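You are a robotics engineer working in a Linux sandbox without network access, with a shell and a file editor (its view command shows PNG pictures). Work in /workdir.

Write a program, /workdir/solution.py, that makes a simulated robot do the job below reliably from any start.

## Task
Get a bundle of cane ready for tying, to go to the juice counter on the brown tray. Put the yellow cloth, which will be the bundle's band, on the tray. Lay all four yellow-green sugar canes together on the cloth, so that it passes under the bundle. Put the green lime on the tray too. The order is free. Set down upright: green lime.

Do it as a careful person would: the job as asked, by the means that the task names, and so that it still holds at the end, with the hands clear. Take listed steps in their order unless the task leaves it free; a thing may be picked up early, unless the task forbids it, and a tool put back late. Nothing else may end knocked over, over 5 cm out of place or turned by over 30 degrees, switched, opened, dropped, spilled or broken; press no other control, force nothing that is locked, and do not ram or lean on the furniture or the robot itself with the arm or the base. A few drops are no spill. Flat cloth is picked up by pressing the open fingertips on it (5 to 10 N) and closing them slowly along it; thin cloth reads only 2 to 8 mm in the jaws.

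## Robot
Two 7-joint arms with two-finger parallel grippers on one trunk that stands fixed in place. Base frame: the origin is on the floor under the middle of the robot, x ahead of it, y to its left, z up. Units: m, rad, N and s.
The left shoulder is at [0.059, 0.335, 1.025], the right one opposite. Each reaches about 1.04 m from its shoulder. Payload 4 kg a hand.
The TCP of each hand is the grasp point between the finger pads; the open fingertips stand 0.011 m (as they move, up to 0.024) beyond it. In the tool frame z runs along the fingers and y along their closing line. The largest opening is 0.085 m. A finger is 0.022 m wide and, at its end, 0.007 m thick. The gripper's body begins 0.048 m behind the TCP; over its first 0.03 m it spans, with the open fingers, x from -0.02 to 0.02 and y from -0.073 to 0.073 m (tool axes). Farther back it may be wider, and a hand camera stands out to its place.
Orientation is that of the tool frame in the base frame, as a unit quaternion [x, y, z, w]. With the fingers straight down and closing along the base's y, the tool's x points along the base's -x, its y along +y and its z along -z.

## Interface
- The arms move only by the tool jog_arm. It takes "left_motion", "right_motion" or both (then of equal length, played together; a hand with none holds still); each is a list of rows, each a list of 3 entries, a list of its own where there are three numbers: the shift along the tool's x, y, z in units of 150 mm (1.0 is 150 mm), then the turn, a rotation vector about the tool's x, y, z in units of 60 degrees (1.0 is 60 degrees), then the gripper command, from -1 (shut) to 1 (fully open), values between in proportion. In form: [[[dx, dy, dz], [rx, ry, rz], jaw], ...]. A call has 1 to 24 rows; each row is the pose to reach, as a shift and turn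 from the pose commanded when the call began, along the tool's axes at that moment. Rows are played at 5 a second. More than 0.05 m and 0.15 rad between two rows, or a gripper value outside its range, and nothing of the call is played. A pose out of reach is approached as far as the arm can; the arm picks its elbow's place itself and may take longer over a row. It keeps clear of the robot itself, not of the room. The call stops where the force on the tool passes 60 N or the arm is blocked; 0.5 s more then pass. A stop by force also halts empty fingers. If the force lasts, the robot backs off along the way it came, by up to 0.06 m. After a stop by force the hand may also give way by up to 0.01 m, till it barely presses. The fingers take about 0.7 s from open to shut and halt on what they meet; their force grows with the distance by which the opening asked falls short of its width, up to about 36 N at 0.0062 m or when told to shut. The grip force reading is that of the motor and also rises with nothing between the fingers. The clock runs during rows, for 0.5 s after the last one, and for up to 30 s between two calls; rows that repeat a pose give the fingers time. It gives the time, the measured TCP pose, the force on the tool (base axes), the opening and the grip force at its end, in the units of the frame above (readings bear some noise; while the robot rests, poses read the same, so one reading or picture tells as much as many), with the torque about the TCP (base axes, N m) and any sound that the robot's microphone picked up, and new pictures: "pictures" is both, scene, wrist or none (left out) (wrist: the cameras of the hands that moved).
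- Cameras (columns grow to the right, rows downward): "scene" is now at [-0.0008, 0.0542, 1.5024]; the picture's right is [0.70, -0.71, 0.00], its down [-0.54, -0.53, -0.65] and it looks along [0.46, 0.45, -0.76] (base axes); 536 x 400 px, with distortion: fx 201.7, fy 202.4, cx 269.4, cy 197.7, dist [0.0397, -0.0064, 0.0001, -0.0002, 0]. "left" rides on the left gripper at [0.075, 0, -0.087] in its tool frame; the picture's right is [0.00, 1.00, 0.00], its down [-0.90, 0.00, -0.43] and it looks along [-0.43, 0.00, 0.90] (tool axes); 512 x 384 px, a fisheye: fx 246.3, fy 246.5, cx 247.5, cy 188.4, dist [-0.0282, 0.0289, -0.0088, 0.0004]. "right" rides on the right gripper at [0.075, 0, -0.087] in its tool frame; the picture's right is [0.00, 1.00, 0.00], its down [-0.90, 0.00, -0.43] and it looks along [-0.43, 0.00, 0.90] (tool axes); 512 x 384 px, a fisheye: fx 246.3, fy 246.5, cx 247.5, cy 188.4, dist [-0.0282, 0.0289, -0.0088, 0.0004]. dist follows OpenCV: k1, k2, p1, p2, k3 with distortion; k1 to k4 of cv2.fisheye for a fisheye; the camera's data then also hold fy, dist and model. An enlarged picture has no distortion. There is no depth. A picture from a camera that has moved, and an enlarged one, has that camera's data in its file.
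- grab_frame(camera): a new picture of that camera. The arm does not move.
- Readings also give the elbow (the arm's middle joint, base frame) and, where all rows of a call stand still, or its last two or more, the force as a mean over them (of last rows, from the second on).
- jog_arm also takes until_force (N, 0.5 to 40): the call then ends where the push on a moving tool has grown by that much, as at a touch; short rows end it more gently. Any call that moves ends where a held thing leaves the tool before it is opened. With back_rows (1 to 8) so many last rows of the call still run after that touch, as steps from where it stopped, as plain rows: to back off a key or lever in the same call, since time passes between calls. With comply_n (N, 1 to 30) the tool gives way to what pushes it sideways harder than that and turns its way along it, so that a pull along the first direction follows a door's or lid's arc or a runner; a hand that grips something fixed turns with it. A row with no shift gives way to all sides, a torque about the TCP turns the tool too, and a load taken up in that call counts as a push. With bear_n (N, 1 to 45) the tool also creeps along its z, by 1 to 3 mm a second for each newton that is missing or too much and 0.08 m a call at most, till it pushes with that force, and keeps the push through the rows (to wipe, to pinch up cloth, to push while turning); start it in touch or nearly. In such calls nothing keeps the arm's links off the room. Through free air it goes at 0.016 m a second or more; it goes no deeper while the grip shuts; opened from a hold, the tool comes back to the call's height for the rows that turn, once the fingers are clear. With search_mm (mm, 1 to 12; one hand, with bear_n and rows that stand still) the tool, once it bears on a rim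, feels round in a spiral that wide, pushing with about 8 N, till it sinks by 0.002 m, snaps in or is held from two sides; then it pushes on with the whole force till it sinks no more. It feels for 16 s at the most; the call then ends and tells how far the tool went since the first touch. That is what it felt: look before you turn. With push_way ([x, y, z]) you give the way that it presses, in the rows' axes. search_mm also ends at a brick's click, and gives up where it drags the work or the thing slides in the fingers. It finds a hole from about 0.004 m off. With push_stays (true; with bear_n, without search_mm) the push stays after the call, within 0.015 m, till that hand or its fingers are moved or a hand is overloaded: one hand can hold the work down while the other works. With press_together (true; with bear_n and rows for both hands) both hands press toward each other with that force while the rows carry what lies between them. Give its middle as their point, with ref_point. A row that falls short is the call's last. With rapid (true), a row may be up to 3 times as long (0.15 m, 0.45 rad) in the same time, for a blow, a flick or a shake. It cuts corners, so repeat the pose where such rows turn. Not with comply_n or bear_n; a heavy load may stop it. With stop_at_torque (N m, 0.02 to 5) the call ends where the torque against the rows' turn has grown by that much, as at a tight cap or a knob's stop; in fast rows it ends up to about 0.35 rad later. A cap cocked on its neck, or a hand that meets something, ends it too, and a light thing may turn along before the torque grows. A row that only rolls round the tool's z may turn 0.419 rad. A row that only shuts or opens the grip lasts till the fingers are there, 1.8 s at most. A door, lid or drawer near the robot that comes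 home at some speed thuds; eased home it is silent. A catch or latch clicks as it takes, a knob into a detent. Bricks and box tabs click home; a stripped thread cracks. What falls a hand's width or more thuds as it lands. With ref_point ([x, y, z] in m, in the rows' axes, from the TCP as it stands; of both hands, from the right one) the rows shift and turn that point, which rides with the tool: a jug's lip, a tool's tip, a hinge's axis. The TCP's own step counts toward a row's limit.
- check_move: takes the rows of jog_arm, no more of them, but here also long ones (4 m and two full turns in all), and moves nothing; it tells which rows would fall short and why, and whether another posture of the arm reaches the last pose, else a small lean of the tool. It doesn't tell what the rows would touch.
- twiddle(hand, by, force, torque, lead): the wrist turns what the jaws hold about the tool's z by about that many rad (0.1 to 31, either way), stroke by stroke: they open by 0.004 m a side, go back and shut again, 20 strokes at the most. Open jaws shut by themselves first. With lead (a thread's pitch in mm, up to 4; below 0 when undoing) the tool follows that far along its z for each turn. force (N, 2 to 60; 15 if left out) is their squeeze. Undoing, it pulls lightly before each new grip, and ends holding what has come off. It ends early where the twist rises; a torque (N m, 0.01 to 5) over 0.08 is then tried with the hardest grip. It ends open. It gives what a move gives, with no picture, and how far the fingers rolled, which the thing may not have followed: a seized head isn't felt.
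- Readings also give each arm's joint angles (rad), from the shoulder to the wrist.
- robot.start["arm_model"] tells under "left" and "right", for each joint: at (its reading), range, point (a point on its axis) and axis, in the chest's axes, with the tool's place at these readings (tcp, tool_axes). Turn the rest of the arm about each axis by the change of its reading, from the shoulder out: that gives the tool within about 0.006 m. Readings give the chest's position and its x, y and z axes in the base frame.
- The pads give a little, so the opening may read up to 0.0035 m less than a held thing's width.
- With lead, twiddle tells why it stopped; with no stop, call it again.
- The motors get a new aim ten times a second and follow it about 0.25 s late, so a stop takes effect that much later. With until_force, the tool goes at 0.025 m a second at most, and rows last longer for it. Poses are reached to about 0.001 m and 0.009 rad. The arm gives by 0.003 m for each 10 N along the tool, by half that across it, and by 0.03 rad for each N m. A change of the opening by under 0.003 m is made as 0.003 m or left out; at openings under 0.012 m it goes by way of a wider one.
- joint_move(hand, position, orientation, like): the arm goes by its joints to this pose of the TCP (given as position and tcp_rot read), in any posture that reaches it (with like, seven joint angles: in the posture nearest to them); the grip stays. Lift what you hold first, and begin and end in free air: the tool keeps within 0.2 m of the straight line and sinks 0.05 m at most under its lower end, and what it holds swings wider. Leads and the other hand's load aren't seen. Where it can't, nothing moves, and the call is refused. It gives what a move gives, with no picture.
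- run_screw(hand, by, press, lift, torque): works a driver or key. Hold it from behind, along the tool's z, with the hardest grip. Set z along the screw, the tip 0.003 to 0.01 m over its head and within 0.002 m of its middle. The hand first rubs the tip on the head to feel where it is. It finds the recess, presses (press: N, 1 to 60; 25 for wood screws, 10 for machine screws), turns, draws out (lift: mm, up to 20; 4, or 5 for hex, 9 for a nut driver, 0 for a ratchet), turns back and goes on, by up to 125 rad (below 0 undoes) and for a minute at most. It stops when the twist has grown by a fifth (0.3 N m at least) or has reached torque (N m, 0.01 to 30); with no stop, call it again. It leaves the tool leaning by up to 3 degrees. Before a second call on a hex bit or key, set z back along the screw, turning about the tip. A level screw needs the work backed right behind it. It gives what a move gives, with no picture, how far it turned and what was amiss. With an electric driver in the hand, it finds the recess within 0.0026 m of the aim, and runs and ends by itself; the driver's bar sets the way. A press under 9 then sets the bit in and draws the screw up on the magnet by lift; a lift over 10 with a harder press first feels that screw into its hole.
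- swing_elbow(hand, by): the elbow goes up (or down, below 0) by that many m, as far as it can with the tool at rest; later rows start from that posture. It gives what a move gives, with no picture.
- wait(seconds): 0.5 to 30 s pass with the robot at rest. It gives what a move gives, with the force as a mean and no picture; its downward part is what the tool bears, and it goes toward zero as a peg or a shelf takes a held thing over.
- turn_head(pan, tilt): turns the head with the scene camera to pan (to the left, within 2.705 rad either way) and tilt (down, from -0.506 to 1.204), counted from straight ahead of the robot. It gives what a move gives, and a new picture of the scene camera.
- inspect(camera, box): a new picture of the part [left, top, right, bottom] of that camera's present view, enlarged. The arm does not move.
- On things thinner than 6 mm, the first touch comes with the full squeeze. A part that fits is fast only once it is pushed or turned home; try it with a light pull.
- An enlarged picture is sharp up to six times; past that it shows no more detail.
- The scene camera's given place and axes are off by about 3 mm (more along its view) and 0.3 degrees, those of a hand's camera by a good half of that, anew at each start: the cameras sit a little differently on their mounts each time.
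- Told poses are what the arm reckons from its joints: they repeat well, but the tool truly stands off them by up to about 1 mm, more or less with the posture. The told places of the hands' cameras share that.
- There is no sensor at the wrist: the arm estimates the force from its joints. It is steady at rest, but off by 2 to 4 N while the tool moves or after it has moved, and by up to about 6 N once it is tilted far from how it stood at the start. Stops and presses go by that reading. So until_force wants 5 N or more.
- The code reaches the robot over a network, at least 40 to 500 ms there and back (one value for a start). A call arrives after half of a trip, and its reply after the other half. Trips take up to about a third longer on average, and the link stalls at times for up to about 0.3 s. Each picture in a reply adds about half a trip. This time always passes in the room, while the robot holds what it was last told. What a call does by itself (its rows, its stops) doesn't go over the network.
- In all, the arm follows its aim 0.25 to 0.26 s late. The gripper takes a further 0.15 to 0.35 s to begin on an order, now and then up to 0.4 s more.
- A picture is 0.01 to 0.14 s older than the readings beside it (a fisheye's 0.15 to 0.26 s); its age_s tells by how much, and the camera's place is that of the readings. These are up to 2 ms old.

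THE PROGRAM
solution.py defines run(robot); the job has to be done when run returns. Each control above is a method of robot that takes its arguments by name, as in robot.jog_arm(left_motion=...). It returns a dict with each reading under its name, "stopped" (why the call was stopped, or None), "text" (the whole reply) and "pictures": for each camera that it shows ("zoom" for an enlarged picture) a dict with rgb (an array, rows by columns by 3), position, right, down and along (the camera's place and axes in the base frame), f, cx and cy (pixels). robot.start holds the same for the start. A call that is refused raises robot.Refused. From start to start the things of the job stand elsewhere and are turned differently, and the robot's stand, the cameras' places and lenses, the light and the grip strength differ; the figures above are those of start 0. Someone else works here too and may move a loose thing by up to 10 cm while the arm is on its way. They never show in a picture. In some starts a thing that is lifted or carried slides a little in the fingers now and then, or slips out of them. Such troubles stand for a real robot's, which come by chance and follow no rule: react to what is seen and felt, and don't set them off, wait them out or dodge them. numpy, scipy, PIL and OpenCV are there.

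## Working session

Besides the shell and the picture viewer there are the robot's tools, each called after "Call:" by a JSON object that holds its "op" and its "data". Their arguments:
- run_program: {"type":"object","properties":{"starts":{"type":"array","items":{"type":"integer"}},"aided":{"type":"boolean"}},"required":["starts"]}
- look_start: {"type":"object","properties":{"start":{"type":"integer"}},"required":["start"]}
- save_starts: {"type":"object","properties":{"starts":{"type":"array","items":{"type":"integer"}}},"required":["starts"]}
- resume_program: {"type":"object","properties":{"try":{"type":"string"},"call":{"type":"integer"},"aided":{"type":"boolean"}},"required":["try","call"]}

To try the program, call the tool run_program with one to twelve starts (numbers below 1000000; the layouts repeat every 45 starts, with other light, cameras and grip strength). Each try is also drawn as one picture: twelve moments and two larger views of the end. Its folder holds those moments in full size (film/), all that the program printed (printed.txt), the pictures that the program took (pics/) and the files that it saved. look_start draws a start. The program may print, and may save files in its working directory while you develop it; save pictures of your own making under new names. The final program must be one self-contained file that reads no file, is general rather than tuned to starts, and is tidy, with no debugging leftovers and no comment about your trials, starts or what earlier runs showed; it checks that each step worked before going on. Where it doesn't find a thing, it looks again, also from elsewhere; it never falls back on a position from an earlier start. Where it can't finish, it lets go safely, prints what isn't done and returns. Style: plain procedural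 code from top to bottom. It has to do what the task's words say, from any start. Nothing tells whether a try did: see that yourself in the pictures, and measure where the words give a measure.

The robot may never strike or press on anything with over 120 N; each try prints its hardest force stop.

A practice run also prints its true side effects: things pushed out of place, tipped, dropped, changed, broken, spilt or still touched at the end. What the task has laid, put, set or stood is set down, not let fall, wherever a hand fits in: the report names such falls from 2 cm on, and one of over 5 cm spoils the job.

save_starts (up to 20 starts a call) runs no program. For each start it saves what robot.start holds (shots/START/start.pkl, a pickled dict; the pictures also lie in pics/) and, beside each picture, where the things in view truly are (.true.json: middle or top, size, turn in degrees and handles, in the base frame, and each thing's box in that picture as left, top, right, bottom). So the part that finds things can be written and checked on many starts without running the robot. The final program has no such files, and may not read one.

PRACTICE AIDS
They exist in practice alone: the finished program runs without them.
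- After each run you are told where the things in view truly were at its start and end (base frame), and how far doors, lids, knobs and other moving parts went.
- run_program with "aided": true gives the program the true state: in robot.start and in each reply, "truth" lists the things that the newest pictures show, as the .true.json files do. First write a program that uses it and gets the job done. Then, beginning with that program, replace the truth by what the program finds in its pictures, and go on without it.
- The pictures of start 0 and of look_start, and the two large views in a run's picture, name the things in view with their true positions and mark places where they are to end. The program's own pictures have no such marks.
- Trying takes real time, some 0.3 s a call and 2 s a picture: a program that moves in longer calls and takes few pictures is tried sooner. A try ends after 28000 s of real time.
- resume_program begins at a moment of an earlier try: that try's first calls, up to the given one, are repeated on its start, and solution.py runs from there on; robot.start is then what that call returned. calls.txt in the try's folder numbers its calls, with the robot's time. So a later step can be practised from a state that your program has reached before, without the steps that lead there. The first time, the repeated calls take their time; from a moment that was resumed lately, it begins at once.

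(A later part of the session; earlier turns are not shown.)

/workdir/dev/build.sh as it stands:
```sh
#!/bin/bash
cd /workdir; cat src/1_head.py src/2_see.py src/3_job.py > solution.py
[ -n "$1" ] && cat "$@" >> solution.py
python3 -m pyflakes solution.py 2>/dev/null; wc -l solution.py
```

```bash
cd /workdir && sed -n 1,420p src/3_job.py
```

```text
# ---------------------------------------------------------------- keeping track of the things

def look(robot, hand, waypoint):
    move(robot, {hand: way_to(hand, waypoint)}, pictures="wrist")
    return latest_picture(hand)


def note_tray(tray):
    """Keep the tray, the hand that works at it, and the axis of it along which the canes are to lie."""
    if state["placer"] is None:
        state["placer"] = min(SIDE, key=lambda hand: apart(tray["at"], state["shoulder"][hand]))
        state["axis"] = radial(state["placer"], tray["at"])
        state["lime_end"] = 1 if apart(tray["at"], state["shoulder"][state["placer"]]) < 0.7 else -1
    state["tray"] = tray
    state["axis"] += wrap(tray["yaw"] - state["axis"], np.pi / 2)


def note_canes(found, looked_at):
    """Put the canes found in place of the remembered ones, at the places where looked_at is true."""
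    def among(cane, canes):
        return any(apart(cane["at"], other["at"]) < 0.025 for other in canes)

    expected = [cane for cane in state["canes"] if looked_at(cane["at"])]
    found = [cane for cane in found if looked_at(cane["at"]) or among(cane, expected)]
    state["canes"] = found + [cane for cane in state["canes"] if not looked_at(cane["at"]) and not among(cane, found)]
    return found


def note_unknown(picture):
    """Take from a wide view the things whose places are not known."""
    near, reach = 0.72 * unit(state["ahead"]), 0.55
    tray = None if state["tray"] else find_tray(picture, near, reach)
    if tray and tray["shown"] > 0.4:
        note_tray(tray)
    cloth = None if state["cloth"] else find_cloth(picture, near, reach)
    if cloth and cloth["area"] > 0.25:
        state["cloth"] = cloth
    state["lime"] = state["lime"] or find_lime(picture, near, reach)
    state["bottle"] = state["bottle"] or find_bottle(picture, near, reach)
    for cane in find_canes(picture, near, reach):
        if not on_tray(cane["at"]) and all(apart(cane["at"], known["at"]) > 0.03 for known in state["canes"]):
            state["canes"].append(cane)


def search(robot, kind):
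    """Look over the counter from one place after another until a thing of that kind is found."""
    canes_known = len(state["canes"])
    for camera, turn in (("scene", 0), ("left", 0.4), ("right", -0.4), ("scene", 0.5), ("scene", -0.5),
                         ("left", 0), ("right", 0)):
        move(robot, {hand: way_to(hand, standby(hand)) for hand in SIDE})
        if camera == "scene":
            state["reading"] = robot.turn_head(pan=state["ahead"] + turn, tilt=0.6)
            picture = latest_picture(camera)
            state["fixtures"] = state["fixtures"] or find_fixtures(picture)
        else:
            target = at_height(0.72 * unit(state["ahead"] + turn), COUNTER)
            picture = look(robot, camera, looking_at(camera, target, radial(camera, target), 0.6, 0.42))
        note_unknown(picture)
        if len(state["canes"]) > canes_known if kind == "cane" else state[kind]:
            return
    raise Trouble(f"the search for the {kind} found nothing")


def look_at_tray(robot):
    """Clear the hands, with one of them over the tray, and note what lies on it."""
    for _ in range(4):
        if state["tray"] is None:
            search(robot, "tray")
        hand, expected = state["placer"], state["tray"]["at"]
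        target = tray_point(-0.04, -0.035 * tray_is_crosswise() + (0, 0.03, -0.03)[state["troubles"] % 3], COUNTER)
        paths = {hand: way_to(hand, looking_at(hand, target, state["axis"], 0.44, 0.34))}
        if np.linalg.norm(pose(OTHER[hand])[0] - standby(OTHER[hand])[0]) > 0.02:
            paths[OTHER[hand]] = way_to(OTHER[hand], standby(OTHER[hand]))
        move(robot, paths, pictures="wrist")
        picture = latest_picture(hand)
        tray = state["tray"] = find_tray(picture, expected, 0.15)
        if tray:
            note_tray(tray)
            if apart(tray["at"], expected) < 0.04:
                break
    else:
        raise Trouble("the tray is not where it seemed to be")
    cloth, lime = find_cloth(picture, tray["at"], 0.2), find_lime(picture, tray["at"], 0.22)
    for kind, found in (("cloth", cloth), ("lime", lime)):
        if found and on_tray(found["at"], -0.04 if kind == "lime" else -0.2):
            state[kind] = found
        elif state[kind] and on_tray(state[kind]["at"]):
            state[kind] = None
    note_canes(find_canes(picture, tray["at"], 0.2), lambda point: on_tray(point, -0.03))


def forget(thing):
    state["canes"] = [cane for cane in state["canes"] if cane is not thing]
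    if state["lime"] is thing:
        state["lime"] = None


def found_again(picture, thing):
    """The thing as a close picture shows it. Someone may have moved it, or it may have rolled."""
    near = thing["at"]
    if thing["kind"] == "cane":
        canes = note_canes(find_canes(picture, near, 0.13), lambda point: apart(point, near) < 0.13)
        canes = [cane for cane in canes if apart(cane["at"], near) < 0.02 or not is_laid(cane)]
        found = min(canes, key=lambda cane: apart(cane["at"], near), default=None)
    elif thing["kind"] == "lime":
        found = state["lime"] = find_lime(picture, near, 0.15)
    else:
        found = state["cloth"] = find_cloth(picture, near, 0.15)
    if found is None:
        raise Trouble(f"the {thing['kind']} is not where it was")
    return found


# ---------------------------------------------------------------- the places on the tray

def tray_axes():
    """Unit vectors along the laid canes, and across them away from the side that they come from."""
    return unit(state["axis"]), SIDE[state["placer"]] * unit(state["axis"] + np.pi / 2)


def tray_point(along, across, z):
    ahead, aside = tray_axes()
    return at_height(state["tray"]["at"] + along * ahead + across * aside, z)


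def tray_offsets(point):
    return tuple((point - state["tray"]["at"]) @ axis for axis in tray_axes())


def tray_is_crosswise():
    """Whether the canes lie along the tray's short side, which they only just fit."""
    return abs(wrap(state["tray"]["yaw"] - state["axis"], np.pi)) > np.pi / 4


def cloth_goal():
    along, across = (0, -0.06) if tray_is_crosswise() else (-0.04, 0)
    return tray_point(along * state["lime_end"], across, TRAY_FLOOR + CLOTH_THICKNESS)


def lime_goal():
    along, across = (0.04, 0.125) if tray_is_crosswise() else (0.143, 0.075)
    return {"kind": "lime", "at": tray_point(along * state["lime_end"], across, TRAY_FLOOR + LIME_RADIUS), "yaw": 0.0}


def band():
    """Middle and half width of the cloth where the canes' middles are to lie; None if it is not there."""
    cloth = state["cloth"]
    if cloth is None or not on_tray(cloth["middle"], 0.06):
        return None
    line = cloth_goal() + np.arange(-0.2, 0.25, 0.002)[:, None] * tray_axes()[1]
    outline = cloth["outline"].astype(np.float32)
    chord = [point for point in line if cv2.pointPolygonTest(outline, (point[0], point[1]), False) > 0]
    return ((chord[0] + chord[-1]) / 2, apart(chord[0], chord[-1]) / 2) if len(chord) > 70 else None


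def band_offsets(thing):
    """How far a thing lies from the band's middle, along and across the canes."""
    offset = thing["at"] - band()[0]
    return tuple(offset @ axis for axis in tray_axes())


def is_laid(cane):
    """Whether a cane lies straight across the cloth, inside the rim. A few corrections have to do."""
    if band() is None:
        return False
    along, across = band_offsets(cane)
    skew = abs(wrap(cane["yaw"] - state["axis"], np.pi))
    play = (0.009 if tray_is_crosswise() else 0.015) if state["corrections"] < 4 else 0.04
    return abs(across) < band()[1] - 0.012 and abs(along) < play and skew < 0.15


def free_slot(cane):
    """The farthest place on the band with room for this cane and the fingers; None if there is none."""
    middle, half_width = band()
    others = [other for other in state["canes"] if other is not cane]
    for across in np.arange(min(1.5 * SLOT_PITCH, half_width - 0.016), 0.016 - min(half_width, 0.1), -0.002):
        slot = {"kind": "cane", "at": middle + across * tray_axes()[1] + CANE_RADIUS * UP, "yaw": state["axis"]}
        if all(box_distance(slot["at"], other) > SLOT_PITCH - CANE_RADIUS - 0.002 and gap(slot, other) > 0.004
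               for other in others):
            return slot
    return None


def cloth_is_done():
    """Whether the cloth lies square in its place, or as near to that as sliding it gets, or under a cane."""
    cloth = state["cloth"]
    if band() is None:
        return False
    inside = all(on_tray(point) for point in cloth["outline"])
    square = abs(wrap(cloth["yaw"] - state["axis"], np.pi / 2)) < 0.2 and apart(cloth["at"], cloth_goal()) < 0.025
    return (inside and (square or state["slides"] >= 3)) or any(is_laid(cane) for cane in state["canes"])


def lime_is_done():
    """Whether the lime lies on the tray's floor and leaves room for the bundle."""
    lime = state["lime"]
    if lime is None or not on_tray(lime["at"], RIM_WIDTH + 0.008):
        return False
    along, across = band_offsets(lime) if band() else (1, 1)
    return abs(across) > 0.13 or abs(along) > 0.168


def canes_are_done():
    across = [band_offsets(cane)[1] for cane in state["canes"] if is_laid(cane)]
    return len(across) >= CANES and np.ptp(across) < (CANES - 1) * 2 * CANE_RADIUS + 0.01


# ---------------------------------------------------------------- the cloth

def press_on(robot, hand, point, rotation, opening, leeway=0.023):
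    """Set the fingertips lightly on the surface at the point, or on what lies up to leeway above it."""
    waypoint = tips_at(point, rotation, opening)
    move(robot, {hand: way_to(hand, raised(waypoint, 0.045)) + [raised(waypoint, 0.035)]})
    if feel_to(robot, hand, raised(waypoint, -0.012), 0.017) > 0.012 + leeway:
        raise Trouble("something is under the fingertips")


def slide(robot, hand, start, end, heading, turn, opening):
    """Press the fingertips on what lies at start and take it along to end, turning it on the way."""
    tilt = max(least_tilt(hand, start, heading - turn / 2), least_tilt(hand, end, heading + turn / 2))
    if tilt > MOST_TILT:
        raise Trouble("that is out of reach")
    opening = np.clip(2 * (obstacle_distance(start, state["tray"]) - FINGER_THICKNESS), 0, opening)  # off the rim
    press_on(robot, hand, start, tool_frame(heading - turn / 2, tilt), opening)
    path = [tips_at(start + share * (end - start), tool_frame(heading + (share - 0.5) * turn, tilt), opening)
            for share in np.linspace(0, 1, 13)]
    height = pose(hand)[0][2] - path[0][0][2]
    move(robot, {hand: [raised(waypoint, height) for waypoint in path[1:]]}, bear_n=5)


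def leading_corner(cloth, end):
    """The far (1) or near (-1) corner of the hem toward the tray, with the cloth square to it or aslant."""
    ahead, aside = tray_axes()
    bearing = end * np.pi / 4 - ENTRY_SKEW
    outward = np.cos(bearing) * aside + np.sin(bearing) * ahead
    return at_height(cloth["outline"][np.argmax(cloth["outline"] @ outward[:2])], cloth["at"][2])


def entry_offsets(cloth):
    """Where the cloth is to cross the tray's rim, as offsets from the tray's middle."""
    along, across = HALF_SIZE["tray"][::-1] if tray_is_crosswise() else HALF_SIZE["tray"]
    play = max(0, along - RIM_WIDTH - HALF_SIZE["cloth"][0] - 0.025)
    return np.clip(tray_offsets(cloth["at"])[0], -play, play), -across


def lift_corner(robot, cloth, end):
    """Pinch a leading corner of the cloth and draw it over the tray's rim."""
    hand, heading = state["placer"], state["axis"]
    along, rim = entry_offsets(cloth)
    goal = tray_point(along + end * 0.07, rim + RIM_WIDTH + ENTRY_DEPTH[end], TRAY_RIM)
    corner = leading_corner(cloth, end)
    inward = PINCH_INSET * unit(heading_of(cloth["middle"] - corner))
    tilt = max(least_tilt(hand, point + 0.02 * UP, heading) for point in (corner + inward, goal))
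    if tilt > MOST_TILT:
        raise Trouble("the cloth is out of reach")
    rotation = tool_frame(heading, tilt)
    picture = look(robot, hand, tips_at(corner + inward - 0.09 * rotation[:, 2], rotation, FULL_OPENING))
    before, corner = corner, leading_corner(found_again(picture, cloth), end)
    if apart(corner, before) > 0.02:
        raise Trouble("the cloth has been moved")
    start = at_height(corner + inward, COUNTER + CLOTH_THICKNESS)
    start -= max(0, tray_offsets(start)[1] - rim + 0.027) * tray_axes()[1]
    press_on(robot, hand, start, rotation, 0.02)
    state["taken"] = hand, pose(hand)
    move(robot, {hand: [(*pose(hand), opening) for opening in (0.012, 0.006, 0.0)]}, bear_n=7)
    if not holds(hand):
        raise Trouble("the pinch caught no cloth")
    state["line_ups"] = 0
    path = [at_height(point, COUNTER + PINCH_LIFT) for point in (start, start + 0.75 * (goal - start))] + [goal]
    move(robot, {hand: [tips_at(point, rotation, 0) for point in path]}, step=0.015)
    set_jaws(robot, hand, 0.035)
    state["taken"] = None


def place_cloth(robot):
    """One step toward the cloth lying flat and square on the tray.

    A hem dragged squarely against the rim folds under, so the cloth goes in aslant, far corner first.
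    """
    if state["cloth"] is None:
        search(robot, "cloth")
        return
    hand, cloth = state["placer"], state["cloth"]
    if not on_tray(cloth["middle"], RIM_WIDTH):
        target = cloth["middle"] - 0.03 * unit(state["axis"])
        cloth = found_again(look(robot, hand, looking_at(hand, target, state["axis"], 0.44, 0.3)), cloth)
    turn = wrap(state["axis"] - cloth["yaw"], np.pi / 2)
    slant = wrap(turn + SIDE[hand] * ENTRY_SKEW, np.pi / 2)
    along, rim = entry_offsets(cloth)
    ready = tray_point(along, rim - 0.015 - HALF_SIZE["cloth"][0] * (np.cos(ENTRY_SKEW) + np.sin(ENTRY_SKEW)),
                       COUNTER + CLOTH_THICKNESS)
    corners = {end: leading_corner(cloth, end) for end in (1, -1)}
    depths = {end: tray_offsets(corners[end])[1] - rim for end in corners}
    if on_tray(cloth["middle"], RIM_WIDTH + 0.06):
        state["slides"] += 1
        slide(robot, hand, cloth["at"], cloth_goal(), radial(hand, cloth["at"]), turn, FULL_OPENING)
    elif depths[1] < RIM_WIDTH + 0.025:
        lined_up = apart(cloth["at"], ready) < 0.025 and abs(slant) < 0.15
        if not lined_up and state["line_ups"] < 2 and not on_tray(cloth["at"], -0.03):
            state["line_ups"] += 1
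            slide(robot, hand, cloth["at"], ready, radial(hand, cloth["at"]), slant, FULL_OPENING)
        else:
            lift_corner(robot, cloth, 1)
    elif depths[-1] < 0.004:
        lift_corner(robot, cloth, -1)
    else:
        hem = tray_offsets(0.4 * corners[1] + 0.6 * corners[-1])
        start = tray_point(hem[0], max(hem[1] - 0.025, rim + RIM_WIDTH + 0.015), cloth_goal()[2])
        end = cloth_goal() + (HALF_SIZE["cloth"][0] - hem[1] + tray_offsets(start)[1]) * tray_axes()[1]
        slide(robot, hand, start, end, state["axis"], 0.0, 0.0)


# ---------------------------------------------------------------- carrying a cane or the lime

def heading_for(hand, thing):
    heading = radial(hand, thing["at"])
    return heading + wrap(thing["yaw"] - heading, np.pi) if thing["kind"] == "cane" else heading


def tilt_for(hand, thing):
    return least_tilt(hand, thing["at"], heading_for(hand, thing), GRIP_TILT)


def gripping(thing, heading, tilt, opening):
    """Waypoint with the pads at the thing's middle and the fingertips just clear of what it rests on."""
    radius, rotation = HALF_SIZE[thing["kind"]][1], tool_frame(heading, tilt)
    stretch = 0.07 * max(0, tilt - MOST_TILT)  # a flat hand holds higher up and nearer the tips
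    depth = min(0.018 - stretch, (radius - 0.003 - HALF_FINGER * np.sin(tilt)) / np.cos(tilt))
    return thing["at"] + stretch * UP + (depth - fingertip_reach(2 * radius)) * rotation[:, 2], rotation, opening


def neighbours(thing):
    others = state["canes"] + [state["lime"], state["bottle"], state["tray"]]
    return [other for other in others if other and other is not thing]


def finger_room(cane, shift=0):
    """Free space beside a cane's middle, as it lies or after a shift."""
    return min(obstacle_distance(cane["at"] + shift, other) for other in neighbours(cane)) - CANE_RADIUS


def open_width(thing):
    """Opening that goes round the thing and between its neighbours."""
    if thing["kind"] == "lime":
        return 2 * LIME_RADIUS + 0.016
    return 2 * CANE_RADIUS + np.clip(finger_room(thing) - FINGER_THICKNESS, 0.006, 0.023)


def approach(thing, heading, tilt, slope):
    """Waypoints for a first look at the thing, a close look and the grip, on a line of that slope."""
    position, rotation, opening = gripping(thing, heading, tilt, open_width(thing))
    back = np.sin(slope) * UP - np.cos(slope) * unit(heading)
    return [(position + 0.17 * back, rotation, FULL_OPENING), (position + 0.065 * back, rotation, opening),
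            (position, rotation, opening)]


def room_for(hand, thing, path, landing):
    """Least free space round the hand on its way in to the thing, on its way out with it and at the landing."""
    def on_way_out(waypoint, height):
        ways = [way for way in ways_out(waypoint, height)[1:]
                if all(reaches(hand, *step[:2], STRETCHED_REACH) for step in way)]
        return max((clearances(way, things).min() for way in ways), default=-1)

    things = tall_things() + (neighbours(thing) if thing["kind"] == "lime" else [])
    to_look = on_way_out(path[0], TRAVEL_HEIGHT)
    if to_look < 0:
        return -1
    to_land = 1 if on_tray(landing[0]) else clearances([landing, landing], things).min()
    return min(to_look, clearances(path, things).min(), on_way_out(path[-1], path[-1][0][2] + CARRY_LIFT), to_land)


def relay_place(thing, goal):
    """A free place at the counter's front, on the way to the tray, that suits both hands."""
    beside = on_tray(thing["at"], -0.1)
    start = tray_point(0, -0.6, COUNTER) if beside else thing["at"] + drawn_forward(thing["at"])
    places = []
    for share in np.arange(0.1, 0.9, 0.04):
        point = start + share * (cloth_goal() - start)
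        place = dict(goal, at=at_height(point, COUNTER + HALF_SIZE[thing["kind"]][1]))
        room = 0.04 if thing["kind"] == "cane" else 0.06
        if all(gap(place, other) > room for other in neighbours(thing)):
            spread = max(apart(point, state["shoulder"][hand]) for hand in SIDE)
            places.append((sum(min(tilt_for(hand, place), 2) for hand in SIDE) + 0.3 * spread, place))
    return min(places, key=lambda option: option[0])[1] if places else None


def ways_to_take(thing, goal):
    """Each (cost, hand, heading, tilt, slope, end) that gets the thing to its goal or to a place on the way.

    Where a thing has been missed, another heading is preferred.
    """
    placer, relay, is_lime = state["placer"], relay_place(thing, goal), thing["kind"] == "lime"
    options = [(placer, goal, 0.0)]
    if relay:
        options += [(hand, relay, max(tilt_for(placer, relay), tilt_for(placer, goal))) for hand in SIDE]
    liked = (0, 0.5, -0.5)[state["misses"] % 3] * is_lime
    for hand, end, second_leg in options:
        needed = tilt_for(hand, end)
        for turn in np.arange(-0.9, 0.91, 0.1) if is_lime else [0.0]:
            heading = heading_for(hand, thing) + turn
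            least = max(least_tilt(hand, thing["at"], heading, GRIP_TILT), needed)
            tilts = [*np.arange(least, MOST_TILT, 0.1), MOST_TILT] if least < MOST_TILT else []
            if is_lime and not tilts and needed < MOST_TILT:
                tilts = [STRETCHED_TILT]
            for tilt in tilts:
                cramped = max(0, tilt - max(0.9, needed)) if end is goal else 0
                cost = tilt + second_leg + 8 * cramped + 0.3 * abs(turn - liked) + 0.5 * (tilt > MOST_TILT)
                yield cost, hand, heading, tilt, min(np.pi / 2, np.pi / 2 + 0.26 - tilt), end
                if is_lime and tilt > 0.9:  # level, under the spout
                    yield cost + 0.1, hand, heading, tilt, 0.1, end


def plan_carry(thing, goal, ready_hand=None):
    """The best way to take a thing: its "hand", "heading", "tilt", "slope", "end" and the "room" it has."""
    best = {"cost": np.inf, "room": -1}
    for cost, hand, heading, tilt, slope, end in sorted(ways_to_take(thing, goal), key=lambda way: way[0]):
        cost += 0.15 * (hand != ready_hand)
        path = approach(thing, heading, tilt, slope)
        if cost < best["cost"] and reaches(hand, *path[-1][:2], STRETCHED_REACH):
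            room = room_for(hand, thing, path, gripping(end, heading_for(hand, end), tilt, 0))
```

```bash
cd /workdir && sed -n 421,900p src/3_job.py
```

```text
            way = dict(cost=cost + 40 * max(0, SAFE_GAP - room), room=room, hand=hand, heading=heading, tilt=tilt,
                       slope=slope, end=end)
            best = min(best, way, key=lambda option: option["cost"])
    return best


def grasp(robot, hand, thing, waypoint):
    width = 2 * HALF_SIZE[thing["kind"]][1]
    state["misses"] += 1
    if feel_to(robot, hand, waypoint, 0.003) > 0.25 * width:
        raise Trouble(f"the fingers did not get round the {thing['kind']}")
    state["taken"] = hand, pose(hand)
    set_jaws(robot, hand, width - 0.014)
    if not width - 0.009 < opening_of(hand) < width + 0.0003:  # any wider, and something else is in the jaws too
        raise Trouble(f"the {thing['kind']} is not rightly in the jaws")
    state["misses"] = 0


def carry(robot, hand, thing, tilt, end):
    """Take the gripped thing low over the counter to its end, level all the way, and set it down."""
    height = pose(hand)[0][2] + CARRY_LIFT
    landing = gripping(end, heading_for(hand, end), tilt, state["jaw"][hand])
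    move(robot, {hand: way_to(hand, raised(landing, height - landing[0][2]), height)}, step=0.03)
    if holds(hand) and feel_to(robot, hand, raised(landing, -0.004), 0.009) > 0.016:
        raise Trouble(f"something is under the {thing['kind']}")
    if not holds(hand):
        forget(thing)
        raise Trouble(f"the {thing['kind']} has slipped out")
    thing.update(end)
    set_jaws(robot, hand, open_width(thing))
    state["taken"] = None


def roll_apart(robot, hand, cane):
    """Roll a cane away from the neighbour or the rim that leaves no room for a finger."""
    aside = unit(cane["yaw"] + np.pi / 2)
    shift = max((0.015 * aside, -0.015 * aside), key=lambda shift: finger_room(cane, shift))
    top = cane["at"] + CANE_RADIUS * UP
    slide(robot, hand, top, top + 2 * shift, heading_for(hand, cane), 0.0, 0.0)


def bring(robot, thing, goal):
    """Carry a thing to its goal on the tray, or else to where the hand at the tray takes it well."""
    hand, stage = None, 0
    for _ in range(5):
        plan = plan_carry(thing, goal, hand)
        if plan["room"] < (LEAST_ROOM if stage else LEAST_ROOM - 0.03):  # a first look may show more room
            forget(thing)
            raise Trouble(f"no hand gets at the {thing['kind']}")
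        if hand not in (None, plan["hand"]):
            return
        hand, path = plan["hand"], approach(thing, plan["heading"], plan["tilt"], plan["slope"])
        room_needed = FINGER_THICKNESS + (0.008 if state["misses"] else 0.002)
        if stage == 1 and thing["kind"] == "cane" and finger_room(thing) < room_needed:
            roll_apart(robot, hand, thing)
            return
        move(robot, {hand: way_to(hand, path[stage], COUNTER if stage else TRAVEL_HEIGHT)}, pictures="wrist")
        if state["reading"][hand + "_joint angles"][1] < -0.25:
            raise Trouble(f"the {hand} arm has wound up")
        picture = latest_picture(hand)
        if stage == 0 and thing["kind"] == "lime":
            state["bottle"] = find_bottle(picture, thing["at"], 0.22) or state["bottle"]
        before, thing = thing, found_again(picture, thing)
        moved = apart(thing["at"], before["at"])
        if stage == 1 and moved < 0.008:
            break
        stage = int(moved < 0.03)
    else:
        raise Trouble(f"the {thing['kind']} does not lie still")
    heading = heading_for(hand, thing) if thing["kind"] == "cane" else plan["heading"]
    path = approach(thing, heading, plan["tilt"], plan["slope"])
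    move(robot, {hand: [path[1]]})
    grasp(robot, hand, thing, path[2])
    carry(robot, hand, thing, plan["tilt"], plan["end"])


def lime_is_hemmed_in():
    return state["lime"] is not None and plan_carry(state["lime"], lime_goal())["room"] < SAFE_GAP - 0.005


def place_lime(robot):
    """One step toward the lime standing on the tray."""
    if state["lime"] is None:
        search(robot, "lime")
    else:
        bring(robot, state["lime"], lime_goal())


def push_together(robot, canes):
    """Close the gaps between the laid canes with the shut fingertips, from one side and then the other."""
    hand, aside = state["placer"], tray_axes()[1]
    middle = band()[0]
    across = np.array([band_offsets(cane)[1] for cane in canes])
    centre = np.clip(across.mean(), -0.008, 0.008)
    for side, slack in ((-1, 0.002), (1, -0.004)):
        outer = max(side * across) + CANE_RADIUS + FINGER_THICKNESS
        inner = side * centre + len(canes) * CANE_RADIUS + FINGER_THICKNESS + slack
        if inner > outer - 0.002:
            continue
        start = middle + side * (outer + 0.011) * aside
        rotation = tool_frame(state["axis"], min(least_tilt(hand, start, state["axis"]), MOST_TILT))
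        press_on(robot, hand, start, rotation, 0, 0.011)
        clear = pose(hand)[0] + 0.006 * UP
        end = clear - side * (outer + 0.011 - inner) * aside
        move(robot, {hand: [(clear, rotation, 0), (end, rotation, 0)]}, step=0.005, until_force=15)
        move(robot, {hand: [(pose(hand)[0] + 0.01 * side * aside, rotation, 0)]})


def place_canes(robot):
    """One step toward the four canes lying together on the cloth."""
    laid = [cane for cane in state["canes"] if is_laid(cane)]
    loose = [cane for cane in state["canes"] if not is_laid(cane)]
    if len(laid) >= CANES:
        push_together(robot, laid)
        return
    if not loose:
        search(robot, "cane")
        return
    askew = [cane for cane in loose if gap(cane, state["tray"]) < 0]
    cane = min(askew or loose, key=lambda cane: apart(cane["at"], band()[0]) + (finger_room(cane) < FINGER_THICKNESS))
    goal = free_slot(cane)
    if askew:
        state["corrections"] += 1
        goal = goal or relay_place(cane, dict(cane, yaw=state["axis"]))
    if goal:
        bring(robot, cane, goal)
    elif laid and not askew:
        push_together(robot, laid)
    else:
        raise Trouble("there is no room for the cane")


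# ---------------------------------------------------------------- the job

def let_go(robot):
    """Set down what a hand still holds, where it was taken or else on the spot, and open the hand."""
    taken, state["taken"] = state["taken"], None
    if taken is None or not holds(taken[0]):
        return
    hand, origin = taken[0], (*taken[1], state["jaw"][taken[0]])
    try:
        move(robot, {hand: way_to(hand, raised(origin, 0.02), origin[0][2] + CARRY_LIFT)}, step=0.03)
    except Trouble as trouble:
        print(f"{trouble}; setting it down here")
    position, rotation, opening = here(hand)
    tips = position + fingertip_reach(opening) * rotation[:, 2]
    feel_to(robot, hand, tips_at(at_height(tips, COUNTER), rotation, opening), 0.03)
    set_jaws(robot, hand, min(opening_of(hand) + 0.02, FULL_OPENING))


def run(robot):
    start = robot.start
    shoulders = {hand: np.add(start["chest position"], start["arm_model"][hand]["point"][1]) for hand in SIDE}
    state.update(reading=start, shoulder=shoulders, ahead=start["head pan, tilt"][0], cast={},
                 jaw=dict.fromkeys(SIDE, FULL_OPENING), taken=None, placer=None, axis=None, lime_end=None,
                 tray=None, cloth=None, lime=None, bottle=None, canes=[], fixtures=[],
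                 line_ups=0, slides=0, corrections=0, misses=0, troubles=0)
    try:
        search(robot, "fixtures")
    except (Trouble, robot.Refused) as trouble:
        print(f"{trouble}; going on")
    parts = [("the cloth on the tray", cloth_is_done, place_cloth),
             ("the lime on the tray", lime_is_done, place_lime),
             ("the canes together on the cloth", canes_are_done, place_canes)]
    tries_left = {place_cloth: 16, place_lime: 9, place_canes: 26}
    undone = parts
    while state["troubles"] < 16:
        try:
            let_go(robot)
            for hand in SIDE:
                untwist(robot, hand)
            look_at_tray(robot)
            undone = [part for part in parts if not part[1]()]
            steps = [step for _, _, step in undone if tries_left[step] and (step is not place_canes or band())]
            if not steps:
                break
            if steps == [place_lime, place_canes] and lime_is_hemmed_in():
                steps.reverse()
            tries_left[steps[0]] -= 1
            steps[0](robot)
        except (Trouble, robot.Refused) as trouble:
            print(f"{trouble}; looking again")
            state["troubles"] += 1
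    try:
        let_go(robot)
        move(robot, {hand: way_to(hand, standby(hand)) for hand in SIDE})
    except (Trouble, robot.Refused) as trouble:
        print(f"the hands could not be drawn back: {trouble}")
    print("not done: " + ", ".join(name for name, _, _ in undone) if undone else "done")
```

```bash
cd /workdir && sh dev/build.sh && cp solution.py dev/solution_032.py
```

```text
1271 solution.py
```

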